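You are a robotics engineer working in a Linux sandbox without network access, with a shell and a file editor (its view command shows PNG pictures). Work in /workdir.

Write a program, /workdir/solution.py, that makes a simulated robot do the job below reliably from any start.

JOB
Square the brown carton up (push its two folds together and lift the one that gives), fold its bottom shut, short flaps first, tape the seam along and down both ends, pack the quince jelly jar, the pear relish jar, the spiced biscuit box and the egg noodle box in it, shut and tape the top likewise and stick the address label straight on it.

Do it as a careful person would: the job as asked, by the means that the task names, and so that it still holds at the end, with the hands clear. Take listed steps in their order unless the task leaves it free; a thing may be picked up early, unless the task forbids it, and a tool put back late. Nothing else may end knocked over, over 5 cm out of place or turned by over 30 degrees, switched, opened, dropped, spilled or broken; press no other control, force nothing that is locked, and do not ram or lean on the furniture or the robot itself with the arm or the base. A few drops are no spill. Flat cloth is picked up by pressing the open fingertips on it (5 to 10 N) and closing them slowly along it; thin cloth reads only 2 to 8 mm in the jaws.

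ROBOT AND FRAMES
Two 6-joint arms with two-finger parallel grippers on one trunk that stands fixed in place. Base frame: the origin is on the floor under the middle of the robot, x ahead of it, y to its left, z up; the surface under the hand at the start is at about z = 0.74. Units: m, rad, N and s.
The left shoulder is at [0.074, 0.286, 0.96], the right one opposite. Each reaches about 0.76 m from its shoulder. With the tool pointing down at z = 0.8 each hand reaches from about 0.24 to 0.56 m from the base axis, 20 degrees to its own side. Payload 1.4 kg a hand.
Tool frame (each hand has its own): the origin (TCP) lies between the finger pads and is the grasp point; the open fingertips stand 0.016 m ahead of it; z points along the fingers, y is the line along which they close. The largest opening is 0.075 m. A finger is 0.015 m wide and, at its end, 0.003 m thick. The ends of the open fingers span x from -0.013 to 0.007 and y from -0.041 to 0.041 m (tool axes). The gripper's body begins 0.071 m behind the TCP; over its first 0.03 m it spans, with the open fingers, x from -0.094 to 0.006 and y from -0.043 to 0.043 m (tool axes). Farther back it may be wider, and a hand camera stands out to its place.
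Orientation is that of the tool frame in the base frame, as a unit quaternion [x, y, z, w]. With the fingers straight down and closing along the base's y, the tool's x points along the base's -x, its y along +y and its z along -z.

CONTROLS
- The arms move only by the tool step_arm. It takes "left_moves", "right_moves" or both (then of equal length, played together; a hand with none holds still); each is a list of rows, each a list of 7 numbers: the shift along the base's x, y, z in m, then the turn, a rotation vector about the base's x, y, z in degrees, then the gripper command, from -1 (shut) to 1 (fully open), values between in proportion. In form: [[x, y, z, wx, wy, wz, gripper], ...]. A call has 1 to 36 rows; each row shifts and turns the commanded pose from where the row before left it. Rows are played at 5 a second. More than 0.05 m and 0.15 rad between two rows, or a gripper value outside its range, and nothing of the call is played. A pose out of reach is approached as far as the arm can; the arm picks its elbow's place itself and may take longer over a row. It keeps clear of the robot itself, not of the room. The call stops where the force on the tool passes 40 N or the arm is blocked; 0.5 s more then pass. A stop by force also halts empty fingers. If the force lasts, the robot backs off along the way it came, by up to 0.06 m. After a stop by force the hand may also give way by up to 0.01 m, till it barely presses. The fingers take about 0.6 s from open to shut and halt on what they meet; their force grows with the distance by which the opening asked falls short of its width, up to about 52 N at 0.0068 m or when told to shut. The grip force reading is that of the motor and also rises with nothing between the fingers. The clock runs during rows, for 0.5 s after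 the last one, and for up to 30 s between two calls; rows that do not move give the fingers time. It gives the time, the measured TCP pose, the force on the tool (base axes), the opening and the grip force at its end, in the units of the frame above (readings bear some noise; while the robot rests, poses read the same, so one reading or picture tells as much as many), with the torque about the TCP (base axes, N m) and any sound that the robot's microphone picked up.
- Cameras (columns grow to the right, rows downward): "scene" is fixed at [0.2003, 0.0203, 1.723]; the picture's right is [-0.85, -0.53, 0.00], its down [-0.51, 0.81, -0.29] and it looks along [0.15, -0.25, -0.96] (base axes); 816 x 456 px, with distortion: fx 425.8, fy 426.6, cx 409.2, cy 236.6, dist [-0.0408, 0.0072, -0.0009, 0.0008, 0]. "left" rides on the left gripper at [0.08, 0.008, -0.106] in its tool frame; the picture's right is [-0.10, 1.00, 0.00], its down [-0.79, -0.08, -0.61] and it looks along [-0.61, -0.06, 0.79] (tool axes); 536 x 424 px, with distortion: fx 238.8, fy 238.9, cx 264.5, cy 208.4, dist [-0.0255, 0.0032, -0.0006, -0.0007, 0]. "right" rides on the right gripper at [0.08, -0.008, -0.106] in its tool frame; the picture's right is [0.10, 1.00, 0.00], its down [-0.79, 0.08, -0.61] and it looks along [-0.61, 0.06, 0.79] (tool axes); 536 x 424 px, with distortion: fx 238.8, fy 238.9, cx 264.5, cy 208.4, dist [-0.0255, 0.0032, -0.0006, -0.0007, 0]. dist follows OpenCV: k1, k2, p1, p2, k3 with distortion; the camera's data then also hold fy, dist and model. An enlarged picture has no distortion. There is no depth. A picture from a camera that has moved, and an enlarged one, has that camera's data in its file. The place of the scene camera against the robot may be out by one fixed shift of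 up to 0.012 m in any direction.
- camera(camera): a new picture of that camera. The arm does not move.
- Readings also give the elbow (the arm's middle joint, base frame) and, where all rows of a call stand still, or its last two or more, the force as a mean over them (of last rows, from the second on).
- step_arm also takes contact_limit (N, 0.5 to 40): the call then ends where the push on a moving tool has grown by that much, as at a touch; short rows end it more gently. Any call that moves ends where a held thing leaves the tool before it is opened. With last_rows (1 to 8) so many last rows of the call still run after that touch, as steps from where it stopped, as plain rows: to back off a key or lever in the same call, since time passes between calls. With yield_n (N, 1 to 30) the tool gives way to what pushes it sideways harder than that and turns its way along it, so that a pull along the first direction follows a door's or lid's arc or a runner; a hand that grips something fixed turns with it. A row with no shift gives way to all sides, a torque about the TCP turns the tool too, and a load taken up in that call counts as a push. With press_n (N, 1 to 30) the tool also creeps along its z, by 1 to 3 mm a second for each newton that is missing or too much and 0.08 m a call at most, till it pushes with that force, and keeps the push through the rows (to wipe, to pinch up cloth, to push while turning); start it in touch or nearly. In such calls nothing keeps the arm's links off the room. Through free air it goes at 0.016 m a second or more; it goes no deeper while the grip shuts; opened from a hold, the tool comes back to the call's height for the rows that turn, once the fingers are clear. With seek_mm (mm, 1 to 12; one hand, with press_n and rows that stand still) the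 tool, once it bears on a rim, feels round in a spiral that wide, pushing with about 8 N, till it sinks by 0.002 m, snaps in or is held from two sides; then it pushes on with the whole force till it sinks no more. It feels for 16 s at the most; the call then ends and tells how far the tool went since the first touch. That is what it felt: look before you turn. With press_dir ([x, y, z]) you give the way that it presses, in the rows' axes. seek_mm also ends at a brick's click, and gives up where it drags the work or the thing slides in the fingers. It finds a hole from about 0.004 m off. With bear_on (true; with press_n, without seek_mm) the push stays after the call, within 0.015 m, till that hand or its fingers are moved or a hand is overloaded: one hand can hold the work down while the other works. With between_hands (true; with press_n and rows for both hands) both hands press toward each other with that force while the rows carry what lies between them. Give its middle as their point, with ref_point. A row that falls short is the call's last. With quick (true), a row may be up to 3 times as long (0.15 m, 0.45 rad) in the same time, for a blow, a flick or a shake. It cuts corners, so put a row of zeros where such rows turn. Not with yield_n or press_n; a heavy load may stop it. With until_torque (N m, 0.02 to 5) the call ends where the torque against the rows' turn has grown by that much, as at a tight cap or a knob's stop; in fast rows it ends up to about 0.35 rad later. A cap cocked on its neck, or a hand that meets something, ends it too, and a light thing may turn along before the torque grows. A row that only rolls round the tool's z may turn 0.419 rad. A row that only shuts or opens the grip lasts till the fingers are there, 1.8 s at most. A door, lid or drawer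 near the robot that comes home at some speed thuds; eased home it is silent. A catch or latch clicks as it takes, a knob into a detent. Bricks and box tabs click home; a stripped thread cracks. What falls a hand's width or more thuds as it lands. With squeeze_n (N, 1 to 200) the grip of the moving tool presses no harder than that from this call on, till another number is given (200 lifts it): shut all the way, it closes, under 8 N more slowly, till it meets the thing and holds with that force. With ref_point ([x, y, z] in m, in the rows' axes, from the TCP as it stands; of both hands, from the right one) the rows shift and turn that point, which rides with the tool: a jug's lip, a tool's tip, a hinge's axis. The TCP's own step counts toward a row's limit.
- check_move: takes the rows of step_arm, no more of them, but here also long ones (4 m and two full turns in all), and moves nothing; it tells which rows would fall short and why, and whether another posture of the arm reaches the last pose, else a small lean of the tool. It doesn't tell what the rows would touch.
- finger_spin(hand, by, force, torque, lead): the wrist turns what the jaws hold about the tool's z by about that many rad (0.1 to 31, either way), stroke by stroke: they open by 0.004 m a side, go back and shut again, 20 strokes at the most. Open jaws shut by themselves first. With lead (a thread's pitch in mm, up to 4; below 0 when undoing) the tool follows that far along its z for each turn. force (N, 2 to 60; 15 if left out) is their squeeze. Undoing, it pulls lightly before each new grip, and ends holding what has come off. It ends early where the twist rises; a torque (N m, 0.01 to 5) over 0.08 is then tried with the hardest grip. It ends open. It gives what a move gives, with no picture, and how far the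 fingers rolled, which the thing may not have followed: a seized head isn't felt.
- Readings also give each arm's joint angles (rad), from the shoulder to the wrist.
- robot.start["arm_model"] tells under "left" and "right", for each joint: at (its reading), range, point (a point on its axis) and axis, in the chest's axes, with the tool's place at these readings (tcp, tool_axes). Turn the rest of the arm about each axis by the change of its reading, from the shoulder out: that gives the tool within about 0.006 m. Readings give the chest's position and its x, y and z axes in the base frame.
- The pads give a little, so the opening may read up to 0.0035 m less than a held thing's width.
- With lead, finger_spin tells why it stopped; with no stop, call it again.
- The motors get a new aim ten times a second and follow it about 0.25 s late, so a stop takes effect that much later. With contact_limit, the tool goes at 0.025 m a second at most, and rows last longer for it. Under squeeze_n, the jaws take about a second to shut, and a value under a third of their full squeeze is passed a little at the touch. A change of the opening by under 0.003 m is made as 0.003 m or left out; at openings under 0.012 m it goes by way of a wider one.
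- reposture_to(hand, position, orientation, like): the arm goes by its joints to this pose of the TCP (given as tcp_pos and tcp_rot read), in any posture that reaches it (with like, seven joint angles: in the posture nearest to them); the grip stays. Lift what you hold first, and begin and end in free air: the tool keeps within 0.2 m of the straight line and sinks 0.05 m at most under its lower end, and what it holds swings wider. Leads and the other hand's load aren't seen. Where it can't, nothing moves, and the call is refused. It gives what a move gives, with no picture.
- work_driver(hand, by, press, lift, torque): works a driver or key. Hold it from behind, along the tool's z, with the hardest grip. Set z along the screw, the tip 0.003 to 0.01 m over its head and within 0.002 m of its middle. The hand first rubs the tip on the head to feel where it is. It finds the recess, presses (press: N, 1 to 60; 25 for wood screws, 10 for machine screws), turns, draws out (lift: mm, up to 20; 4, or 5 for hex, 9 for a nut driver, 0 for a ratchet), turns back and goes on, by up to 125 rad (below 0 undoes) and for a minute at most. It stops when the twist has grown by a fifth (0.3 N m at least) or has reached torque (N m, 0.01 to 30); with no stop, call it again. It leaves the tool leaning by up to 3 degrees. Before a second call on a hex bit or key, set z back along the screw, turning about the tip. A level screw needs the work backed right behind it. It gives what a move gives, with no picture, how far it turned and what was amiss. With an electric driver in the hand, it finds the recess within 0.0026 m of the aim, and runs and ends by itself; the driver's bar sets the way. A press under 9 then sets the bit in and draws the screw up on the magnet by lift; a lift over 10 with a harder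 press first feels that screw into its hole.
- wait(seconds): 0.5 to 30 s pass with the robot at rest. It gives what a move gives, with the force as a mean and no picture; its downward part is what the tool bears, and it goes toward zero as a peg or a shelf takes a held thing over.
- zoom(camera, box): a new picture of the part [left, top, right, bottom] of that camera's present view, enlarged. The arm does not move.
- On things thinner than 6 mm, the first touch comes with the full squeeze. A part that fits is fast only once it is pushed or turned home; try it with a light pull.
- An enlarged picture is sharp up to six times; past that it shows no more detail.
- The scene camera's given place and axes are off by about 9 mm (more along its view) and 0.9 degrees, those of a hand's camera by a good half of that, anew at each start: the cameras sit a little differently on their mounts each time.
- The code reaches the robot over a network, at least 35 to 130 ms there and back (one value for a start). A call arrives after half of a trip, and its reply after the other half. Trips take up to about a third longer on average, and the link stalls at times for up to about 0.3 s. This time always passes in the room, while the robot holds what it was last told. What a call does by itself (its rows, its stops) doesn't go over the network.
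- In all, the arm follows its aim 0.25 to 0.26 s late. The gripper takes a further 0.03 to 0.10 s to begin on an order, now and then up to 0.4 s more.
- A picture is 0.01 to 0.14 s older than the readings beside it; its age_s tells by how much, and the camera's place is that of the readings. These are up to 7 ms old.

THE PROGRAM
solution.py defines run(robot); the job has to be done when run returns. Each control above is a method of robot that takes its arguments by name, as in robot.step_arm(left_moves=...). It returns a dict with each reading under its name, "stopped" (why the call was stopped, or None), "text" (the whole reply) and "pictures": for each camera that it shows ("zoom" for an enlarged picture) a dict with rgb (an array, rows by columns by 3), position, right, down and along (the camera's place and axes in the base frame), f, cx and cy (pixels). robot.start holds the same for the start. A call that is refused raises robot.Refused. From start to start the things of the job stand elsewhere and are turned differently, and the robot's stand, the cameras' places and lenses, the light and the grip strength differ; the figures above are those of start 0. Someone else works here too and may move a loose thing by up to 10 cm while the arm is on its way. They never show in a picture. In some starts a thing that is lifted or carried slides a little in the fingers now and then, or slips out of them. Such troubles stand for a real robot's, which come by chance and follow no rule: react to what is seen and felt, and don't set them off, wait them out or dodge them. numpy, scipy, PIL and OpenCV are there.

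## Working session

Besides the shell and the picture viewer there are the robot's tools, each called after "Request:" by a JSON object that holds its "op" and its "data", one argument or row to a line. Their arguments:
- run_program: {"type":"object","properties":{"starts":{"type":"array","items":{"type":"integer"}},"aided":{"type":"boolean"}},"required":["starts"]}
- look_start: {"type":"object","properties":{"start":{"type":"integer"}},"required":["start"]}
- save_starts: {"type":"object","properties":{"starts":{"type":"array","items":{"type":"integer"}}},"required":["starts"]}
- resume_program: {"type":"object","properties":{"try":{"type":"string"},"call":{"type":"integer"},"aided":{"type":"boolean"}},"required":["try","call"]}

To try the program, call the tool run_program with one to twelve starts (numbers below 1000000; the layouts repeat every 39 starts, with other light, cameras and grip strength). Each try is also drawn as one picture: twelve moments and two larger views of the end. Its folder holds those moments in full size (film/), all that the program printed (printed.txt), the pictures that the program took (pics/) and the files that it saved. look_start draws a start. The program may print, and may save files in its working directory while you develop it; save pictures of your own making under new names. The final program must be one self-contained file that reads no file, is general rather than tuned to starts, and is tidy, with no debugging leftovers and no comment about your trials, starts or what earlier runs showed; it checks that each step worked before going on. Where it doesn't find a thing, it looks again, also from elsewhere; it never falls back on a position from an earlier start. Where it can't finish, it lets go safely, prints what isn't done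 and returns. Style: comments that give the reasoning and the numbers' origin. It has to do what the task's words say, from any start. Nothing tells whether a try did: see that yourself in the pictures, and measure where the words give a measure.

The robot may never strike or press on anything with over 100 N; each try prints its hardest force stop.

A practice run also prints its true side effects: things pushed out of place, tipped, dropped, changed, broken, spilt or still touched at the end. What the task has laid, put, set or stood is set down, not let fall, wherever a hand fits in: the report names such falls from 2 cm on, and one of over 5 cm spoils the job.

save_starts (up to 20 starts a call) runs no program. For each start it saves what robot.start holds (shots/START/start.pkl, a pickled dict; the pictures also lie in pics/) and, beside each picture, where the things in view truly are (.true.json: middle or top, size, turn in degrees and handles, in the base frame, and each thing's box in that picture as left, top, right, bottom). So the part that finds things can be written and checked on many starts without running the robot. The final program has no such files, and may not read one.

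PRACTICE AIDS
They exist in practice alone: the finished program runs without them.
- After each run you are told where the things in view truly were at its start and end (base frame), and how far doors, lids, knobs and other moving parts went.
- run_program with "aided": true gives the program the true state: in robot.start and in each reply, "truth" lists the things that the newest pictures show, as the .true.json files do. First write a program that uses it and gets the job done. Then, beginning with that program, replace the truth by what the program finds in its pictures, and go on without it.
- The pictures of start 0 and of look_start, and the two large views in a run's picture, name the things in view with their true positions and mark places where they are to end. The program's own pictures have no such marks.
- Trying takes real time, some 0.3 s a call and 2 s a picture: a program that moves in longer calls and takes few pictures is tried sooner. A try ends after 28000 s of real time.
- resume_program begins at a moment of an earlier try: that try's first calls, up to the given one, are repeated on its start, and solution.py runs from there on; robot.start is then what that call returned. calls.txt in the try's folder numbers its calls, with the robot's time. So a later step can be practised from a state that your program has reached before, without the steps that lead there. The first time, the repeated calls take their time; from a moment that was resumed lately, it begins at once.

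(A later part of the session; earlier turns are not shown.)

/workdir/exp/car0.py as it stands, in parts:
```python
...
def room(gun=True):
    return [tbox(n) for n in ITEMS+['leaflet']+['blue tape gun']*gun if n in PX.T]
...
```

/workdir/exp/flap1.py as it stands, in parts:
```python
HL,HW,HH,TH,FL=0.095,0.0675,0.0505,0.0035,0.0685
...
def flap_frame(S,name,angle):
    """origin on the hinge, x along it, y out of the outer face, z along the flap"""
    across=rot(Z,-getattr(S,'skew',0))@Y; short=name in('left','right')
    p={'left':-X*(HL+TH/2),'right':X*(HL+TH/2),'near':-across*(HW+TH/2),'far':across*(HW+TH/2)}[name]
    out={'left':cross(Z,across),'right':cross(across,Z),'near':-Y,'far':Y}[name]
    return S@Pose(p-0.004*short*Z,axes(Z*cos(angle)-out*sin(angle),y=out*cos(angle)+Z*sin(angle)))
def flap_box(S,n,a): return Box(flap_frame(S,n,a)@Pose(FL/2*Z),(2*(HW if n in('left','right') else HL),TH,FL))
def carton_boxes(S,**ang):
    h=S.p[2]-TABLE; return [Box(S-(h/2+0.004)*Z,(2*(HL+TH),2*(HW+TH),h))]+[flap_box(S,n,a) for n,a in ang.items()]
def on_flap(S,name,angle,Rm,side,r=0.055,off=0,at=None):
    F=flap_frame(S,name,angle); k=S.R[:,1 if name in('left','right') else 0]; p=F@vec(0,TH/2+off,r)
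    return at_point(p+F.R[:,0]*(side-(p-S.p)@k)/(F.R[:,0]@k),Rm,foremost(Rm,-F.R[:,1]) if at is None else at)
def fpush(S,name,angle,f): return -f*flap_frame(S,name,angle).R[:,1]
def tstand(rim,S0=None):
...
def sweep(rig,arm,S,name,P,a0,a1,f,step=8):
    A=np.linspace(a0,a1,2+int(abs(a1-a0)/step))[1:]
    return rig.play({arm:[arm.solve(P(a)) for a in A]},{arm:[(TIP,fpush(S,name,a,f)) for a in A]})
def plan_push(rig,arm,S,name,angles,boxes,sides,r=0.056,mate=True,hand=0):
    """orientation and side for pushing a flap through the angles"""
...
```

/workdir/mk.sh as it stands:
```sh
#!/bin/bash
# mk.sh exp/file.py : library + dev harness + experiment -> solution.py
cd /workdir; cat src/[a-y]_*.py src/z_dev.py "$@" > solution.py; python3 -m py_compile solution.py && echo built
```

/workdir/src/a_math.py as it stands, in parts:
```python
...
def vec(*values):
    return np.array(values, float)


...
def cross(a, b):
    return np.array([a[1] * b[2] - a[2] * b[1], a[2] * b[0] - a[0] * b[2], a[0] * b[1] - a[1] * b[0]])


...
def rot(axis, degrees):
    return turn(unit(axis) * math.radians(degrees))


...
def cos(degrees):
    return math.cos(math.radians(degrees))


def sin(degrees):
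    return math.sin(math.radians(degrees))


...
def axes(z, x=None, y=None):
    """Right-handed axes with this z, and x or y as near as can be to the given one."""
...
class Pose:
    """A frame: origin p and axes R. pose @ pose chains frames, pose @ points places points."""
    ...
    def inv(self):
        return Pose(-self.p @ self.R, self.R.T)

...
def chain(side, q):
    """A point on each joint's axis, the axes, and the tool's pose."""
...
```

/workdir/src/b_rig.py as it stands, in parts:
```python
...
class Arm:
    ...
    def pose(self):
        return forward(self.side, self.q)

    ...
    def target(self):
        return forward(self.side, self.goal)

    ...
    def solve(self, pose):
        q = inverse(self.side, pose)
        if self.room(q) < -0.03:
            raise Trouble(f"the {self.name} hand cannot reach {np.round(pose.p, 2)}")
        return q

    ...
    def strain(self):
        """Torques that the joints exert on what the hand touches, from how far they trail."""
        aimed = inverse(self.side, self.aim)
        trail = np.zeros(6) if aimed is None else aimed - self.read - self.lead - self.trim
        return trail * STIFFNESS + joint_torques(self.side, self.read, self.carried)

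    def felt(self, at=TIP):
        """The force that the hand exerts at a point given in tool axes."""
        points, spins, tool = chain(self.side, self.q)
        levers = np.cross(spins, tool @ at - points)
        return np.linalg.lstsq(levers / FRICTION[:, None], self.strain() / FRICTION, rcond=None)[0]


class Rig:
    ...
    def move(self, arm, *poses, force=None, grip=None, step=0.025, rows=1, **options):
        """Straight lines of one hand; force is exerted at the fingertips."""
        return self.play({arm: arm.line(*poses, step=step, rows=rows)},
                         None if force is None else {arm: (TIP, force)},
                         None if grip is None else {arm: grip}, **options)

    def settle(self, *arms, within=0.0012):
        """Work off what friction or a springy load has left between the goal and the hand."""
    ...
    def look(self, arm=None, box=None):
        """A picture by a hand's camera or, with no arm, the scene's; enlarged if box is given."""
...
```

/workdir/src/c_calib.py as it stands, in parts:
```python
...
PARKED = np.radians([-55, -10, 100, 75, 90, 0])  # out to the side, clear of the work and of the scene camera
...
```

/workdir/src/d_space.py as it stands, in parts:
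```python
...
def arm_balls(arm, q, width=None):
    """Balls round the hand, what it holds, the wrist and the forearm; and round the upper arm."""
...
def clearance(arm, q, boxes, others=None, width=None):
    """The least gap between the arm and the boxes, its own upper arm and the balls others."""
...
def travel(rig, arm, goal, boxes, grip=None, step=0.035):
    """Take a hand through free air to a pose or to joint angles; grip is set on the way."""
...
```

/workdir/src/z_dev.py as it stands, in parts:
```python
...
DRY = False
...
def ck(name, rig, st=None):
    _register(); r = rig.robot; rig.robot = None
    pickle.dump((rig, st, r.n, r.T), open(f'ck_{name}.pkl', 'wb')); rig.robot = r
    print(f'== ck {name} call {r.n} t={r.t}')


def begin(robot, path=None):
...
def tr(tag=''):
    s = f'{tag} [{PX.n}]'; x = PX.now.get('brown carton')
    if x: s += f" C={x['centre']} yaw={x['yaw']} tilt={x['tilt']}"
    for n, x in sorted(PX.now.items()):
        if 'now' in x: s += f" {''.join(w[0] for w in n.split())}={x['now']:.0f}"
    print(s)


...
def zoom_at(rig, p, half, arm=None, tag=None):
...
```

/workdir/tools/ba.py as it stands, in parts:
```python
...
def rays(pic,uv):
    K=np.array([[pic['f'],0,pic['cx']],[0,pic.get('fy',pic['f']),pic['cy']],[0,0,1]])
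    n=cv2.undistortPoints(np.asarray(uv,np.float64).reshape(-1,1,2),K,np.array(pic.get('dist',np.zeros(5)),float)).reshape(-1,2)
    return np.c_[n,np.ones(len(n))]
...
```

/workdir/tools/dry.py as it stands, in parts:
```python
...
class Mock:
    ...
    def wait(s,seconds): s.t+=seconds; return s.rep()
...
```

Request:
{"op": "resume_program", "data": {
  "try": "runs/026_start28",
  "call": 128,
  "aided": true
}}

```text
start 28: the program ran to its end; ended at 374 s after 73 calls; force stops 0; side effects: parcel left bottom is still touched; parcel front bottom is still touched; picture: runs/030_start28/film.png
truly, at the start (base frame, m): quince jelly jar middle [0.365, 0.137, 0.782], turned -95.0 degrees; brown carton inside top [0.434, -0.153, 0.811], turned -115.0 degrees; pear relish jar middle [0.358, 0.042, 0.782], turned -95.0 degrees; spiced biscuit box middle [0.45, 0.135, 0.776], turned -95.0 degrees; egg noodle box middle [0.442, 0.025, 0.781], turned -95.0 degrees; address label middle [0.566, 0.073, 0.823], turned -95.0 degrees; brown carton back bottom flap middle [0.342, -0.259, 0.75], turned to 0.0 degrees (shut 90.0, open 0.0); brown carton back wall middle [0.419, -0.294, 0.75], turned to 178.0 degrees (shut 90.0, open 0.0); brown carton front bottom flap middle [0.398, -0.136, 0.742], turned to 0.0 degrees (shut 90.0, open 0.0); brown carton left bottom flap middle [0.413, -0.113, 0.748], turned to 0.0 degrees (shut 90.0, open 0.0); brown carton left wall middle [0.486, -0.146, 0.748], turned to 2.0 degrees (shut 90.0, open 0.0); brown carton back top flap middle [0.496, -0.33, 0.75], turned to 0.0 degrees (shut 90.0, open 0.0); brown carton front top flap middle [0.552, -0.207, 0.742], turned to 0.0 degrees (shut 90.0, open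 0.0); brown carton left top flap middle [0.56, -0.18, 0.748], turned to 0.0 degrees (shut 90.0, open 0.0); blue tape gun middle [0.475, -0.551, 0.777], turned -11.0 degrees; parts board middle [0.491, 0.079, 0.744], turned -95.0 degrees
truly, at the end (base frame, m): brown carton middle [0.36, -0.129, 0.859], turned -67.0 degrees; quince jelly jar middle [0.366, 0.141, 0.782], turned -95.0 degrees; brown carton inside top [0.423, -0.102, 0.904], turned -67.0 degrees; pear relish jar middle [0.358, 0.045, 0.782], turned -95.0 degrees; spiced biscuit box middle [0.451, 0.138, 0.776], turned -95.0 degrees; address label middle [0.566, 0.076, 0.823], turned -95.0 degrees; brown carton left bottom flap middle [0.381, -0.077, 0.94], turned to 1.5 degrees (shut 90.0, open 0.0); brown carton front bottom flap middle [0.36, -0.129, 0.944], turned to 0.5 degrees (shut 90.0, open 0.0); brown carton left wall middle [0.382, -0.076, 0.859], turned to 33.9 degrees (shut 90.0, open 0.0); brown carton back bottom flap middle [0.476, -0.201, 0.944], turned to 0.6 degrees (shut 90.0, open 0.0); brown carton right bottom flap middle [0.455, -0.253, 0.94], turned to 0.9 degrees (shut 90.0, open 0.0); brown carton back wall middle [0.477, -0.201, 0.859], turned to 146.1 degrees (shut 90.0, open 0.0); brown carton right wall middle [0.455, -0.254, 0.859], turned to 33.9 degrees (shut 90.0, open 0.0); brown carton left top flap middle [0.381, -0.077, 0.778], turned to 1.4 degrees (shut 90.0, open 0.0); brown carton front top flap middle [0.36, -0.129, 0.774], turned to -0.0 degrees (shut 90.0, open 0.0); brown carton right top flap middle [0.455, -0.254, 0.778], turned to -0.0 degrees (shut 90.0, open 0.0)
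truly, parts that move: brown carton back bottom flap turns from 90 (shut) to 0 (open) degrees: 0 at the start, -10.4 to 1.2 on the way, 0.6 at the end; brown carton back wall turns from 90 (shut) to 0 (open) degrees: 178 at the start, 95.2 to 178 on the way, 146.1 at the end; brown carton front bottom flap turns from 90 (shut) to 0 (open) degrees: 0 at the start, -0.1 to 3.8 on the way, 0.5 at the end; brown carton left bottom flap turns from 90 (shut) to 0 (open) degrees: 0 at the start, -1.4 to 2.7 on the way, 1.5 at the end; brown carton left wall turns from 90 (shut) to 0 (open) degrees: 2 at the start, 2 to 84.8 on the way, 33.9 at the end; brown carton back top flap turns from 90 (shut) to 0 (open) degrees: 0 at the start, -0.3 to 3.3 on the way, -0.3 at the end; brown carton front top flap turns from 90 (shut) to 0 (open) degrees: 0 at the start, -2.6 to 1.1 on the way, -0 at the end; brown carton left top flap turns from 90 (shut) to 0 (open) degrees: 0 at the start, 0 to 1.4 on the way, 1.4 at the end
lt=91 bbf=0 btf=1 bw=111 fbf=-0 lbf=0 ltf=0 lw=69 rbf=2 rtf=0 rw=69
top=110 F=0 F=[ 0.2  5.1 -7.4] err=[ 13. -26.  13.] [161] C=[0.3558, -0.1089, 0.859] yaw=-71.25 tilt=90 bbf=-2 btf=3 bw=134 fbf=-0 ftf=-2 lbf=0 lw=46 rbf=5 rtf=-0 rw=46
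   rest F=[0.  0.  1.4] err=[-6. -2. -2.] [163] C=[0.345, -0.1457, 0.861] yaw=-71.25 tilt=91 bbf=1 btf=2 bw=118 fbf=-0 lbf=0 ltf=1 lw=62 rbf=2 rtf=-0 rw=62
top=135 F=0 F=[ 1.2  2.4 -8.6] err=[  4. -10.  18.] [165] C=[0.3588, -0.107, 0.859] yaw=-69.25 tilt=90 bbf=-1 btf=2 bw=136 fbf=-0 ftf=-2 lbf=0 lw=44 rbf=5 rtf=-0 rw=44
   rest F=[0.3 0.4 1.1] err=[-6. -3. -2.] [167] C=[0.3535, -0.1208, 0.86] yaw=-70.25 tilt=91 bbf=0 btf=2 bw=129 fbf=-0 ftf=-1 lbf=0 lw=51 rbf=3 rtf=-0 rw=51
top=135 F=3 F=[  2.   -0.4 -11.5] err=[-1. -6. 17.] [170] C=[0.3618, -0.107, 0.859] yaw=-68.25 tilt=90 bbf=-0 btf=2 bw=137 fbf=-0 ftf=-3 lbf=0 lw=43 rbf=3 rtf=-0 rw=43
   rest F=[0.1 0.2 1.7] err=[-7. -3. -2.] [172] C=[0.3555, -0.1219, 0.859] yaw=-70.25 tilt=90 bbf=0 btf=2 bw=129 fbf=-0 ftf=-1 lbf=0 lw=51 rbf=3 rtf=-0 rw=51
== ck one call 172 t=322.9
rim [ 0.421  -0.1429  0.91  ] yaw -70.1 skew 37.6
best (0.07, 0, -1) room 0.14 clear 0.018
R pinch F=[ 0.8  0.  -4.7] err=[-7.  0.  1.] [182] C=[0.3512, -0.1378, 0.859] yaw=-70.25 tilt=90 bbf=1 btf=0 bw=122 fbf=2 ftf=-0 lbf=0 lw=58 rbf=2 rtf=-0 rw=58
L off F=[-0.2  0.2 -0.8] err=[ 3.  2. -4.] [185] C=[0.3512, -0.1378, 0.859] yaw=-70.25 tilt=90 bbf=1 btf=0 bw=122 fbf=1 ftf=-0 lbf=0 lw=58 rbf=1 rtf=-0 rw=58
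rim [ 0.4189 -0.1513  0.91  ] yaw -70.1 skew 31.2
push left left 2 score 0.19 az -69 tilt 40 roll -30 side -0.015
a=35 F=[ 0.  -2.6 -0.1] err=[-3. 12. -8.] [191] C=[0.3541, -0.1389, 0.859] yaw=-69.25 tilt=90 bbf=1 btf=0 bw=141 fbf=-0 ftf=-2 lbf=3 lw=39 rbf=1 rtf=-0 rw=39
a=90 F=[-0.4 -2.5 -2.5] err=[8. 9. 3.] [193] C=[0.3531, -0.1408, 0.859] yaw=-68.25 tilt=90 bbf=1 btf=-0 bw=154 fbf=-0 ftf=0 lbf=2 ltf=1 lw=26 rbf=1 rtf=-0 rw=26
a=135 F=[ 1.1 -2.3 -7.7] err=[ 17. -15.  41.] [195] C=[0.3521, -0.1408, 0.859] yaw=-68.25 tilt=90 bbf=1 btf=-0 bw=154 fbf=0 ftf=0 lbf=1 ltf=1 lw=26 rbf=1 rtf=-0 rw=26
pressed F=[  1.1   0.1 -10.1] err=[ 20. -13.  41.] [198] C=[0.3521, -0.1408, 0.859] yaw=-68.25 tilt=90 bbf=1 btf=-0 bw=154 fbf=0 ftf=0 lbf=-1 ltf=1 lw=26 rbf=1 rtf=-0 rw=26
   rest F=[-1.1  0.7  1.8] err=[ 2.  3. -5.] [200] C=[0.3521, -0.1408, 0.859] yaw=-68.25 tilt=90 bbf=1 btf=-0 bw=146 fbf=0 ftf=-0 lbf=2 ltf=1 lw=34 rbf=1 rtf=-0 rw=34
rim [ 0.4098 -0.1781  0.91  ] yaw -67.8 skew 55.1
== ck shorts call 200 t=373.7
```

```bash
cd /workdir && head -20 runs/030_start28/printed.txt | cut -c1-230
```

```text
best (20, 65) room 0.46 clear 0.029
 [134] l p=[ 0.3861 -0.1981  0.881 ] err=[0.2 0.4 0.8] rerr=[-0.1 -0.1  0.3] F=[ 0.5 -1.  -0.3] w=0.0461
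pinched [136] l p=[ 0.3899 -0.2014  0.903 ] err=[ 0.8 -2.8  4.1] rerr=[-0.6 -2.  -0.3] F=[-1.2  1.8 -0.7] w=0.0029
 [137] C=[0.4789, -0.1976, 0.749] yaw=-92.25 tilt=6 bbf=-10 btf=0 bw=99 fbf=-0 lbf=0 lw=81 rbf=0 rtf=0 rw=81
hang [139] C=[0.2787, -0.2052, 0.907] yaw=-74.25 tilt=86 bbf=-3 btf=0 bw=101 fbf=-0 lbf=0 lw=79 rbf=0 rtf=0 rw=79
 [139] l p=[ 0.4054 -0.1764  1.0142] err=[-1.7  1.4 -9. ] rerr=[1.3 0.3 0.1] F=[-0.8  1.4  1.6] w=0.0032
down [144] C=[0.338, -0.1925, 0.862] yaw=-74.25 tilt=89 bbf=0 btf=0 bw=101 fbf=-0 lbf=0 ltf=0 lw=79 rbf=0 rtf=0 rw=79
 [144] l p=[ 0.4655 -0.1628  0.9622] err=[ 1.2 -0.4  0.2] rerr=[-0.2 -0.3  0.1] F=[-0.3  0.4  0.1] w=0.0032
pressed [146] C=[0.336, -0.1915, 0.861] yaw=-74.25 tilt=90 bbf=1 btf=0 bw=101 fbf=-0 lbf=0 ltf=0 lw=79 rbf=0 rtf=0 rw=79
 [146] l p=[ 0.4662 -0.162   0.9604] err=[ 1.9  0.4 -1.6] rerr=[-0.1 -0.1  0.2] F=[-0.2  0.1 -4.1] w=0.0032
rim [ 0.4047 -0.183   0.911 ] yaw -73.7 skew 10.9
== ck held call 146 t=290.2
push right right 64 score 0.76 az 89 tilt 30 roll -15 side 0.015
a=15 F=[-0.8  1.2  0.8] err=[ 0. -5. -4.] [151] C=[0.3351, -0.1855, 0.861] yaw=-74.25 tilt=90 bbf=1 btf=0 bw=103 fbf=-0 ftf=1 lbf=0 ltf=0 lw=77 rbf=8 rtf=0 rw=77
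a=35 F=[-0.7  2.8 -1. ] err=[  2. -15.  -3.] [153] C=[0.3376, -0.1635, 0.86] yaw=-72.25 tilt=90 bbf=-0 btf=0 bw=112 fbf=-0 ftf=1 lbf=0 ltf=0 lw=68 rbf=8 rtf=0 rw=68
a=60 F=[-1.5  6.2 -5. ] err=[ 21. -32.  10.] [155] C=[0.3367, -0.1575, 0.859] yaw=-73.25 tilt=90 bbf=-2 btf=0 bw=114 fbf=-0 lbf=0 ltf=0 lw=66 rbf=11 rtf=0 rw=66
a=90 F=[-1.   6.5 -6.3] err=[ 19. -34.  13.] [157] C=[0.3434, -0.1276, 0.859] yaw=-72.25 tilt=90 bbf=-4 btf=1 bw=125 fbf=-0 lbf=0 ltf=0 lw=55 rbf=11 rtf=0 rw=55
   rest F=[-0.3 -0.1  1.7] err=[-3. -1. -2.] [159] C=[0.3397, -0.1596, 0.861] yaw=-73.25 tilt=91 bbf=0 btf=1 bw=111 fbf=-0 lbf=0 ltf=0 lw=69 rbf=2 rtf=0 rw=69
top=110 F=0 F=[ 0.2  5.1 -7.4] err=[ 13. -26.  13.] [161] C=[0.3558, -0.1089, 0.859] yaw=-71.25 tilt=90 bbf=-2 btf=3 bw=134 fbf=-0 ftf=-2 lbf=0 lw=46 rbf=5 rtf=-0 rw=46
   rest F=[0.  0.  1.4] err=[-6. -2. -2.] [163] C=[0.345, -0.1457, 0.861] yaw=-71.25 tilt=91 bbf=1 btf=2 bw=118 fbf=-0 lbf=0 ltf=1 lw=62 rbf=2 rtf=-0 rw=62
```

View /workdir/runs/030_start28/film.png

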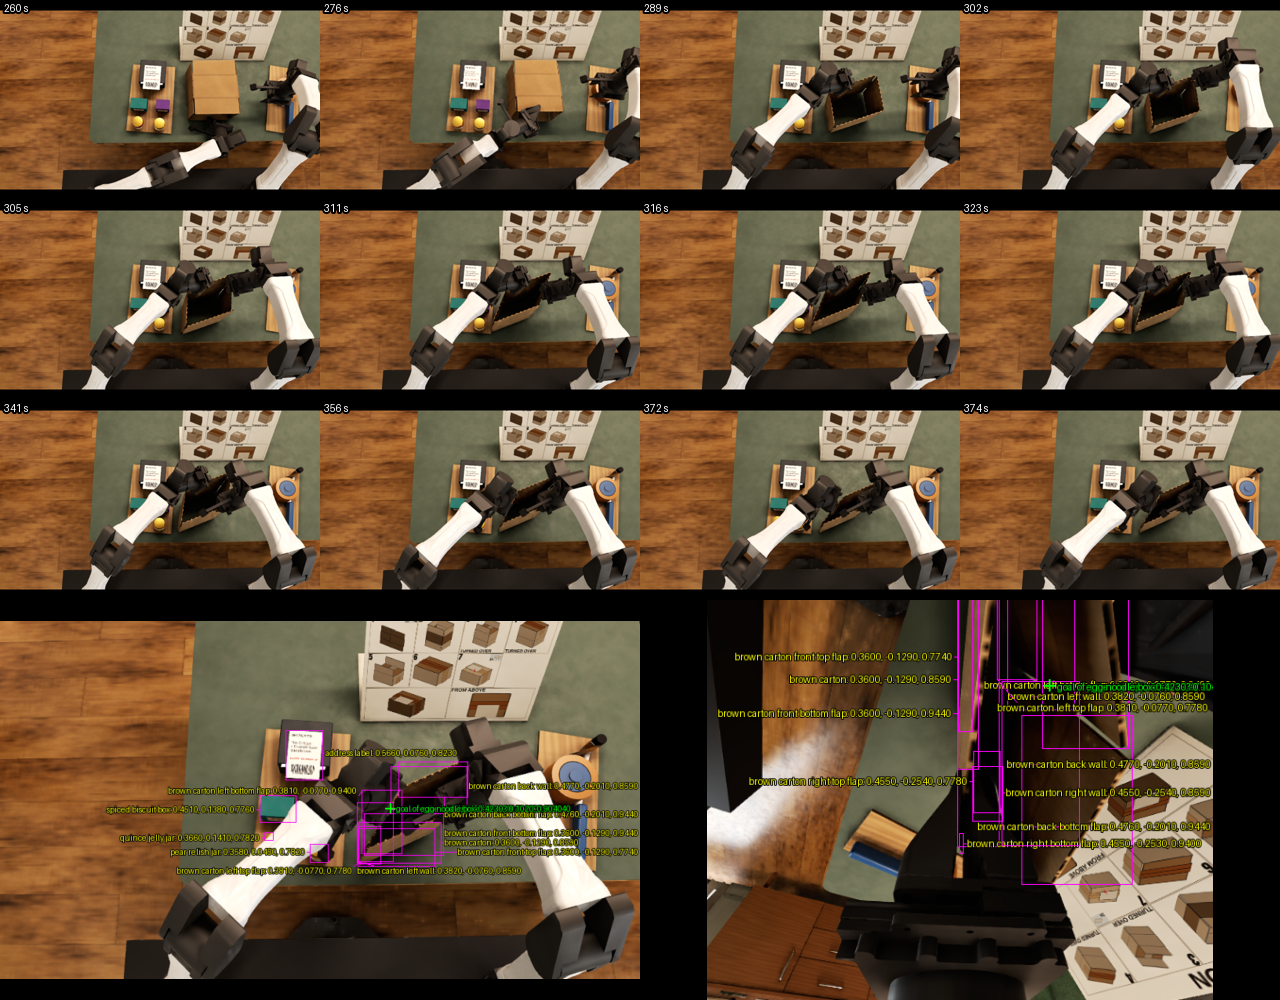

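```bash
cd /workdir
cat > exp/e19.py <<'E'
def run(robot):
    rig,(S,g)=begin(robot,'030_start28/ck_held.pkl'); L,R=rig.arms; e,w=S.R[:,0],S.R[:,1]
    def st(tag,arm): rig.look(); tr(tag+' F=%s err=%s'%(arm.felt().round(1),(1000*(arm.pose.p-arm.target.p)).round()))
    def longs(): return [flap_box(S,'near',0),flap_box(S,'far',0)]
    corner=S@(rot(Z,-S.skew)@Y*(HW+TH/2)+X*(HL+TH/2))
    def skewed(k):
        T=Pose(corner-S.R@(rot(Z,-k)@Y*(HW+TH/2)+X*(HL+TH/2)),S.R); T.skew=k; return T
    def pinch(k,t=15):
        F=flap_frame(skewed(k),'right',0); ac=S.R@rot(Z,-k)@Y
        return Pose(F@((FL-0.012)*Z)-0.035*ac,axes(-Z*cos(t)+ac*sin(t),x=-ac))
    T=pinch(S.skew)
    travel(rig,R,T+0.04*Z,room()+carton_boxes(S,left=0,right=0,near=0,far=0),grip=0.035); rig.settle(R); rig.move(R,T,step=0.015); rig.settle(R)
    rig.move(R,T,grip=0.008,rows=4); rig.move(R,T,grip=0,rows=3,squeeze_n=25); st('R pinch',R)
    rig.move(L,L.target,rows=2)
    rig.move(R,*[pinch(k) for k in np.linspace(S.skew,-45,8)],step=0.012); rig.settle(R); st('over',R)
    rig.move(R,pinch(-55),rows=3); rig.robot.wait(seconds=8); st('over+',R)
    rig.move(R,*[pinch(k) for k in np.linspace(-45,0,6)],step=0.012); rig.settle(R,L); st('square',R)
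    rig.move(R,R.target,force=-4*Z,rows=3); S=skewed(0)
    rig.move(L,L.target,grip=0.03,rows=4); rig.move(L,L.target+0.045*Z,step=0.015); st('L off',L); S=tstand(0.17,S); ck('sq',rig,(S,g))
    PL=plan_push(rig,L,S,'left',(135,90,0,45),longs(),[lambda a,w=w:w for w in (-0.015,0,0.015)])
    travel(rig,L,PL(0,0.02),room()+carton_boxes(S,left=0,near=0,far=0),grip=0); rig.settle(L); rig.move(L,PL(0),rows=3)
    for a0,a1 in ((0,20),(20,50),(50,90)):
        sweep(rig,L,S,'left',PL,a0,a1,1); st(f'a={a1}',L)
    if not DRY and PX.now['left bottom flap']['now']<45: return
    back=60
    for top,F in ((90,0),(110,0),(135,0),(135,3)):
        if top>90: sweep(rig,L,S,'left',PL,back,top,1,12)
        if F: rig.move(L,L.target,force=fpush(S,'left',135,F+1),rows=3)
        if top>90: st(f'top={top} F={F}',L)
        back=top-80; sweep(rig,L,S,'left',PL,top,back,0,15); st('   rest',L)
    sweep(rig,L,S,'left',PL,back,135,1,12); rig.move(L,L.target,force=-4*Z,rows=3); st('hold',L)
    rig.move(R,R.target,grip=0.03,rows=4); st('R open',R); S=tstand(0.17,S)
    Rr=R.target.R; outer=vec(-0.001,np.sign(Rr[:,1]@e)*0.015,0.016)
    def PR(a): return on_flap(S,'right',a,rot(S.R[:,1],15*min(1,a/60))@Rr,-0.028,0.054,0,outer)
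    print([round(clearance(R,R.solve(PR(a)),longs(),np.vstack(arm_balls(L,L.goal)),0.03),3) for a in range(0,151,15)])
    rig.move(R,PR(0),rows=3)
    for a0,a1 in ((0,35),(35,90),(90,135)):
        sweep(rig,R,S,'right',PR,a0,a1,1); st(f'a={a1}',R)
    rig.move(R,R.target,force=fpush(S,'right',135,4),rows=3); rig.robot.wait(seconds=10); st('pressed',R)
    sweep(rig,R,S,'right',PR,135,50,0,15); sweep(rig,L,S,'left',PL,135,50,0,15); st('   rest',L); S=tstand(0.17,S); ck('shorts',rig,(S,g)); zoom_at(rig,S.p,0.15,tag='shorts')
E
./mk.sh exp/car0.py exp/flap1.py exp/e19.py && time python3 tools/dry.py -v | grep -v '\] *[a-z]*=\|^[A-Za-z ]*\[[0-9]*\]' | sed 's/np.float64//g' | tail -20
```

```text
built
== ck sq call 176 t=48.0
push left left 50 score 1.42 az -73 tilt 30 roll 0 side 0.000
[(0.026), (0.026), (0.024), (0.022), (0.018), (0.011), (0.008), (0.005), (0.004), (0.004), (0.004)]
== ck shorts call 220 t=101.2
dry run ok, robot time 101
real	0m1.645s
user	0m1.615s
sys	0m0.097s
```

Request:
{"op": "resume_program", "data": {
  "try": "runs/030_start28",
  "call": 146,
  "aided": true
}}

```text
start 28: the program ran to its end; ended at 357 s after 37 calls; force stops 0; side effects: parcel left bottom is still touched; parcel right bottom is still touched; parcel back bottom is still touched; picture: runs/031_start28/film.png
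truly, at the start (base frame, m): quince jelly jar middle [0.365, 0.137, 0.782], turned -95.0 degrees; brown carton inside top [0.434, -0.153, 0.811], turned -115.0 degrees; pear relish jar middle [0.358, 0.042, 0.782], turned -95.0 degrees; spiced biscuit box middle [0.45, 0.135, 0.776], turned -95.0 degrees; egg noodle box middle [0.442, 0.025, 0.781], turned -95.0 degrees; address label middle [0.566, 0.073, 0.823], turned -95.0 degrees; brown carton back bottom flap middle [0.342, -0.259, 0.75], turned to 0.0 degrees (shut 90.0, open 0.0); brown carton back wall middle [0.419, -0.294, 0.75], turned to 178.0 degrees (shut 90.0, open 0.0); brown carton front bottom flap middle [0.398, -0.136, 0.742], turned to 0.0 degrees (shut 90.0, open 0.0); brown carton left bottom flap middle [0.413, -0.113, 0.748], turned to 0.0 degrees (shut 90.0, open 0.0); brown carton left wall middle [0.486, -0.146, 0.748], turned to 2.0 degrees (shut 90.0, open 0.0); brown carton back top flap middle [0.496, -0.33, 0.75], turned to 0.0 degrees (shut 90.0, open 0.0); brown carton front top flap middle [0.552, -0.207, 0.742], turned to 0.0 degrees (shut 90.0, open 0.0); brown carton left top flap middle [0.56, -0.18, 0.748], turned to 0.0 degrees (shut 90.0, open 0.0); blue tape gun middle [0.475, -0.551, 0.777], turned -11.0 degrees; parts board middle [0.491, 0.079, 0.744], turned -95.0 degrees
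truly, at the end (base frame, m): brown carton middle [0.329, -0.246, 0.859], turned -50.0 degrees; quince jelly jar middle [0.366, 0.141, 0.782], turned -95.0 degrees; brown carton inside top [0.383, -0.202, 0.904], turned -50.0 degrees; pear relish jar middle [0.358, 0.045, 0.782], turned -95.0 degrees; spiced biscuit box middle [0.451, 0.137, 0.776], turned -95.0 degrees; egg noodle box middle [0.442, 0.028, 0.781], turned -95.0 degrees; address label middle [0.566, 0.076, 0.823], turned -95.0 degrees; brown carton right bottom flap middle [0.456, -0.3, 0.94], turned to 5.7 degrees (shut 90.0, open 0.0); brown carton left bottom flap middle [0.337, -0.161, 0.939], turned to 14.1 degrees (shut 90.0, open 0.0); brown carton left wall middle [0.335, -0.153, 0.859], turned to 65.2 degrees (shut 90.0, open 0.0); brown carton back bottom flap middle [0.466, -0.207, 0.944], turned to -6.6 degrees (shut 90.0, open 0.0); brown carton right wall middle [0.457, -0.303, 0.859], turned to 65.2 degrees (shut 90.0, open 0.0); brown carton front bottom flap middle [0.328, -0.248, 0.944], turned to -3.5 degrees (shut 90.0, open 0.0); brown carton back wall middle [0.463, -0.209, 0.859], turned to 114.8 degrees (shut 90.0, open 0.0); brown carton left top flap middle [0.335, -0.153, 0.778], turned to 0.0 degrees (shut 90.0, open 0.0); brown carton right top flap middle [0.457, -0.303, 0.778], turned to 0.0 degrees (shut 90.0, open 0.0)
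truly, parts that move: brown carton back bottom flap turns from 90 (shut) to 0 (open) degrees: 0 at the start, -10.4 to 1 on the way, -6.6 at the end; brown carton back wall turns from 90 (shut) to 0 (open) degrees: 178 at the start, 45 to 178 on the way, 114.8 at the end; brown carton front bottom flap turns from 90 (shut) to 0 (open) degrees: 0 at the start, -3.5 to 0 on the way, -3.5 at the end; brown carton left bottom flap turns from 90 (shut) to 0 (open) degrees: 0 at the start, 0 to 14.1 on the way, 14.1 at the end; brown carton left wall turns from 90 (shut) to 0 (open) degrees: 2 at the start, 2 to 135 on the way, 65.2 at the end; brown carton back top flap turns from 90 (shut) to 0 (open) degrees: 0 at the start, 0 to 0.5 on the way, 0.4 at the end; brown carton front top flap turns from 90 (shut) to 0 (open) degrees: 0 at the start, 0 to 1.1 on the way, 0.5 at the end; brown carton left top flap turns from 90 (shut) to 0 (open) degrees: 0 at the start, 0 to 0 on the way, 0 at the end
R pinch F=[-0.4 -0.2  0. ] err=[2. 1. 1.] [154] C=[0.3359, -0.1935, 0.861] yaw=-74.25 tilt=90 bbf=1 btf=0 bw=100 fbf=-0 ftf=1 lbf=0 ltf=0 lw=80 rbf=-2 rtf=0 rw=80
over F=[ 0.1 -0.4 -0.2] err=[-0.  1. -1.] [160] C=[0.4057, -0.298, 0.86] yaw=-73.25 tilt=90 bbf=-0 btf=0 bw=46 fbf=-0 ftf=1 lbf=0 ltf=0 lw=134 rbf=-1 rtf=0 rw=134
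over+ F=[ 0.2 -1.3  0. ] err=[-3.  6. -1.] [163] C=[0.4176, -0.3033, 0.86] yaw=-69.25 tilt=88 bbf=-2 btf=0 bw=45 fbf=-0 ftf=1 lbf=0 ltf=0 lw=135 rbf=-2 rtf=0 rw=135
square F=[ 0.1  0.2 -0.3] err=[-0. -2.  0.] [168] C=[0.3404, -0.2166, 0.862] yaw=-73.25 tilt=90 bbf=1 btf=0 bw=90 fbf=-0 ftf=0 lbf=0 ltf=0 lw=90 rbf=0 rtf=0 rw=90
L off F=[-0.5  0.8  0.3] err=[-1. -1.  2.] [172] C=[0.3395, -0.2156, 0.861] yaw=-73.25 tilt=90 bbf=1 btf=0 bw=90 fbf=-0 ftf=0 lbf=0 lw=90 rbf=0 rtf=0 rw=90
rim [ 0.4064 -0.1951  0.9105] yaw -73.2 skew -0.5
== ck sq call 172 t=340.5
push left left 54 score 1.42 az -73 tilt 30 roll 0 side 0.000
a=20 F=[ 0.6 -1.9 -0.6] err=[-2.  6. -1.] [179] C=[0.3413, -0.2226, 0.863] yaw=-73.25 tilt=91 bbf=1 bw=90 fbf=-0 ftf=0 lbf=7 ltf=0 lw=90 rbf=4 rtf=0 rw=90
a=50 F=[ 1.1 -2.5 -2.2] err=[-4.  7.  1.] [181] C=[0.3168, -0.2461, 0.86] yaw=-54.25 tilt=90 bbf=0 btf=0 bw=111 fbf=-1 lbf=11 ltf=0 lw=69 rbf=3 rtf=0 rw=69
a=90 F=[ 2.1 -3.5 -4.2] err=[-13.  17.  10.] [183] C=[0.3186, -0.2571, 0.859] yaw=-51.25 tilt=90 bbf=-7 bw=115 fbf=-4 lbf=14 ltf=0 lw=65 rbf=6 rtf=0 rw=65
```

```bash
cd /workdir
cat > exp/e20.py <<'E'
def run(robot):
    rig,(S,g)=begin(robot,'031_start28/ck_sq.pkl'); L,R=rig.arms; e,w=S.R[:,0],S.R[:,1]
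    def st(tag,arm):
        rig.look(); pts,sp,_=chain(arm.side,arm.q); J=np.hstack([np.cross(sp,arm.pose.p-pts),sp]); W=np.linalg.solve(J,arm.strain())
        tr(tag+' F=%s M=%s err=%s'%(W[:3].round(1),(W[3:]@S.R).round(2),(1000*(arm.pose.p-arm.target.p)).round()))
    def longs(): return [flap_box(S,'near',0),flap_box(S,'far',0)]
    travel(rig,L,PARKED,room()+carton_boxes(S,left=0,right=0,near=0,far=0))
    gr=flap_frame(S,'right',0).inv()@R.target
    def held(a): return flap_frame(S,'right',a)@gr
    print([round(clearance(R,R.solve(held(a)),longs()+[flap_box(S,'left',0)],None,0),3) for a in range(0,71,10)])
    for a0,a1 in ((0,10),(10,20),(20,35),(35,55)):
        rig.move(R,*[held(a) for a in np.linspace(a0,a1,4)[1:]],force=-4*Z); st(f'a={a1}',R)
    rig.move(R,R.target,grip=0.05,rows=5); st('open',R); S=tstand(0.17,S)
    outer=vec(-0.001,np.sign(gr.R[:,1]@Y)*0.025,0.016); R55=held(55).R; R0=held(0).R
    def PR(a,t): return on_flap(S,'right',a,rot(w,-t)@R0,-0.028,0.05,0,outer)
    print([round(clearance(R,R.solve(PR(a,0)),longs(),None,0.05),3) for a in range(50,151,15)])
    rig.move(R,PR(45,40),rows=3); rig.move(R,PR(55,25),force=-2*Z,rows=3); st('55',R)
    rig.move(R,PR(70,10),force=-2*Z,rows=3); st('70',R); rig.move(R,PR(80,0),PR(92,0),force=-2*Z,rows=2); st('92',R)
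    back=50; P=lambda a: PR(a,0)
    for top,F in ((92,0),(105,0),(120,0),(140,0)):
        if top>92: sweep(rig,R,S,'right',P,back,top,1.5,12); st(f'top={top} F={F}',R)
        back=top-55; sweep(rig,R,S,'right',P,top,back,0,15); st('   rest',R)
    ck('one',rig,(S,g)); zoom_at(rig,S.p,0.15,tag='short')
E
./mk.sh exp/car0.py exp/flap1.py exp/e20.py && time python3 tools/dry.py -v | grep -v '\] *[a-z]*=\|^[A-Za-z ]*\[[0-9]*\]' | sed 's/np.float64//g' | tail -20
```

```text
built
[(0.021), (0.021), (0.019), (0.016), (0.008), (0.001), (0.001), (-0.03)]
[(0.021), (0.018), (0.016), (0.012), (0.007), (0.004), (0.004)]
== ck one call 204 t=30.1
dry run ok, robot time 30
real	0m1.836s
user	0m0.784s
sys	0m0.261s
```

Request:
{"op": "resume_program", "data": {
  "try": "runs/031_start28",
  "call": 172,
  "aided": true
}}

```text
start 28: the program ran to its end; ended at 374 s after 33 calls; force stops 0; side effects: none; picture: runs/032_start28/film.png
truly, at the start (base frame, m): quince jelly jar middle [0.365, 0.137, 0.782], turned -95.0 degrees; brown carton inside top [0.434, -0.153, 0.811], turned -115.0 degrees; pear relish jar middle [0.358, 0.042, 0.782], turned -95.0 degrees; spiced biscuit box middle [0.45, 0.135, 0.776], turned -95.0 degrees; egg noodle box middle [0.442, 0.025, 0.781], turned -95.0 degrees; address label middle [0.566, 0.073, 0.823], turned -95.0 degrees; brown carton back bottom flap middle [0.342, -0.259, 0.75], turned to 0.0 degrees (shut 90.0, open 0.0); brown carton back wall middle [0.419, -0.294, 0.75], turned to 178.0 degrees (shut 90.0, open 0.0); brown carton front bottom flap middle [0.398, -0.136, 0.742], turned to 0.0 degrees (shut 90.0, open 0.0); brown carton left bottom flap middle [0.413, -0.113, 0.748], turned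 to 0.0 degrees (shut 90.0, open 0.0); brown carton left wall middle [0.486, -0.146, 0.748], turned to 2.0 degrees (shut 90.0, open 0.0); brown carton back top flap middle [0.496, -0.33, 0.75], turned to 0.0 degrees (shut 90.0, open 0.0); brown carton front top flap middle [0.552, -0.207, 0.742], turned to 0.0 degrees (shut 90.0, open 0.0); brown carton left top flap middle [0.56, -0.18, 0.748], turned to 0.0 degrees (shut 90.0, open 0.0); blue tape gun middle [0.475, -0.551, 0.777], turned -11.0 degrees; parts board middle [0.491, 0.079, 0.744], turned -95.0 degrees
truly, at the end (base frame, m): brown carton middle [0.328, -0.143, 0.859], turned -76.0 degrees; quince jelly jar middle [0.366, 0.141, 0.782], turned -95.0 degrees; brown carton inside top [0.395, -0.126, 0.904], turned -76.0 degrees; pear relish jar middle [0.358, 0.045, 0.782], turned -95.0 degrees; spiced biscuit box middle [0.451, 0.137, 0.776], turned -95.0 degrees; egg noodle box middle [0.442, 0.028, 0.781], turned -95.0 degrees; address label middle [0.566, 0.076, 0.823], turned -95.0 degrees; brown carton right bottom flap middle [0.417, -0.211, 0.937], turned to 24.7 degrees (shut 90.0, open 0.0); brown carton right wall middle [0.42, -0.225, 0.859], turned to 85.5 degrees (shut 90.0, open 0.0); brown carton front bottom flap middle [0.328, -0.143, 0.944], turned to -0.0 degrees (shut 90.0, open 0.0); brown carton back bottom flap middle [0.464, -0.119, 0.944], turned to 0.1 degrees (shut 90.0, open 0.0); brown carton back wall middle [0.464, -0.119, 0.859], turned to 94.5 degrees (shut 90.0, open 0.0); brown carton right top flap middle [0.42, -0.225, 0.778], turned to 0.0 degrees (shut 90.0, open 0.0); brown carton left bottom flap middle [0.372, -0.037, 0.94], turned to 0.5 degrees (shut 90.0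, open 0.0); brown carton front top flap middle [0.327, -0.143, 0.774], turned to -0.6 degrees (shut 90.0, open 0.0); brown carton left wall middle [0.372, -0.037, 0.859], turned to 85.5 degrees (shut 90.0, open 0.0)
truly, parts that move: brown carton back bottom flap turns from 90 (shut) to 0 (open) degrees: 0 at the start, -2.5 to 1.1 on the way, 0.1 at the end; brown carton back wall turns from 90 (shut) to 0 (open) degrees: 178 at the start, 45 to 178 on the way, 94.5 at the end; brown carton front bottom flap turns from 90 (shut) to 0 (open) degrees: 0 at the start, 0 to 0 on the way, -0 at the end; brown carton left bottom flap turns from 90 (shut) to 0 (open) degrees: 0 at the start, 0 to 0.5 on the way, 0.5 at the end; brown carton left wall turns from 90 (shut) to 0 (open) degrees: 2 at the start, 2 to 135 on the way, 85.5 at the end; brown carton back top flap turns from 90 (shut) to 0 (open) degrees: 0 at the start, 0 to 1.4 on the way, 1.4 at the end; brown carton front top flap turns from 90 (shut) to 0 (open) degrees: 0 at the start, -1.4 to 1.5 on the way, -0.6 at the end; brown carton left top flap turns from 90 (shut) to 0 (open) degrees: 0 at the start, 0 to 0 on the way, 0 at the end
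tf=0 rw=90
a=35 F=[ 1.2  0.6 -3.1] M=[-0.38  0.01 -0.22] err=[ 0.  2. -2.] [179] C=[0.3365, -0.2155, 0.859] yaw=-73.25 tilt=90 bbf=1 btf=1 bw=90 fbf=-0 ftf=1 lbf=0 lw=90 rbf=34 rtf=0 rw=90
a=55 F=[ 4.2  5.  -2.2] M=[-1.16 -0.22 -1.77] err=[-1.  2. -2.] [181] C=[0.3355, -0.2155, 0.859] yaw=-73.25 tilt=90 bbf=1 btf=1 bw=90 fbf=-0 ftf=1 lbf=0 lw=90 rbf=54 rtf=0 rw=90
open F=[2.9 2.8 2.6] M=[-0.69  0.18 -0.89] err=[-3. -2. -3.] [183] C=[0.3336, -0.2094, 0.859] yaw=-74.25 tilt=90 bbf=1 btf=1 bw=89 fbf=-0 ftf=2 lbf=0 lw=91 rbf=30 rtf=0 rw=91
rim [ 0.4001 -0.1894  0.91  ] yaw -73.9 skew -0.7
[np.float64(0.021), np.float64(0.018), np.float64(0.016), np.float64(0.012), np.float64(0.007), np.float64(0.004), np.float64(0.004)]
55 F=[ 1.9  2.  -0. ] M=[-0.68  0.09 -0.3 ] err=[-0. -4. -1.] [186] C=[0.326, -0.1913, 0.859] yaw=-75.25 tilt=90 bbf=1 btf=1 bw=93 fbf=-0 ftf=1 lbf=0 lw=87 rbf=32 rtf=0 rw=87
70 F=[ 3.4  3.9 -1.4] M=[-1.07 -0.02 -0.24] err=[  1. -12.   3.] [188] C=[0.326, -0.1913, 0.859] yaw=-75.25 tilt=90 bbf=1 bw=93 fbf=-0 ftf=1 lbf=0 lw=87 rbf=36 rtf=0 rw=87
92 F=[ 0.7  1.6 -7.2] M=[0.   0.38 0.1 ] err=[  6. -15.  11.] [190] C=[0.3281, -0.1853, 0.859] yaw=-76.25 tilt=90 bbf=0 bw=94 fbf=-0 ftf=-0 lbf=0 lw=86 rbf=41 rtf=0 rw=86
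   rest F=[5.2 2.4 3.6] M=[-1.52 -0.12  0.02] err=[-2. -2. -2.] [192] C=[0.3234, -0.1732, 0.859] yaw=-77.25 tilt=90 bbf=0 bw=94 fbf=-0 ftf=-0 lbf=0 lw=86 rbf=25 rtf=0 rw=86
top=105 F=0 F=[0.2 0.7 0.2] M=[-0.13  0.03  0.04] err=[-1. -6. -3.] [194] C=[0.3227, -0.1592, 0.859] yaw=-76.25 tilt=90 bbf=0 bw=95 fbf=-0 ftf=-0 lbf=0 lw=85 rbf=25 rtf=0 rw=85
   rest F=[4.8 1.1 3.6] M=[-1.31  0.1   0.05] err=[-2. -1. -3.] [196] C=[0.3217, -0.1582, 0.859] yaw=-77.25 tilt=90 bbf=0 bw=95 fbf=-0 ftf=-0 lbf=0 lw=85 rbf=25 rtf=0 rw=85
top=120 F=0 F=[ 0.6  0.7 -6.4] M=[ 0.2  -0.06  0.09] err=[-1. -6.  8.] [198] C=[0.3236, -0.1632, 0.864] yaw=-76.25 tilt=90 bbf=0 bw=95 fbf=-0 ftf=-1 lbf=0 lw=85 rbf=30 rtf=0 rw=85
   rest F=[6.1 1.4 3.7] M=[-1.65  0.11  0.07] err=[-2. -1. -2.] [200] C=[0.3217, -0.1582, 0.859] yaw=-76.25 tilt=90 bbf=0 bw=95 fbf=-0 ftf=-0 lbf=0 lw=85 rbf=25 rtf=0 rw=85
top=140 F=0 F=[ 3.2  0.7 -5.4] M=[-0.5   0.01  0.09] err=[ 0. -6.  8.] [202] C=[0.3244, -0.1742, 0.867] yaw=-75.25 tilt=90 bbf=0 btf=1 bw=94 fbf=-0 ftf=-1 lw=86 rbf=40 rtf=0 rw=86
   rest F=[5.2 1.2 3.2] M=[-1.39  0.15  0.08] err=[-3. -2. -3.] [204] C=[0.3198, -0.1541, 0.859] yaw=-77.25 tilt=90 bbf=0 bw=94 fbf=-0 ftf=-1 lbf=0 lw=86 rbf=25 rtf=0 rw=86
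== ck one call 204 t=373.5
```

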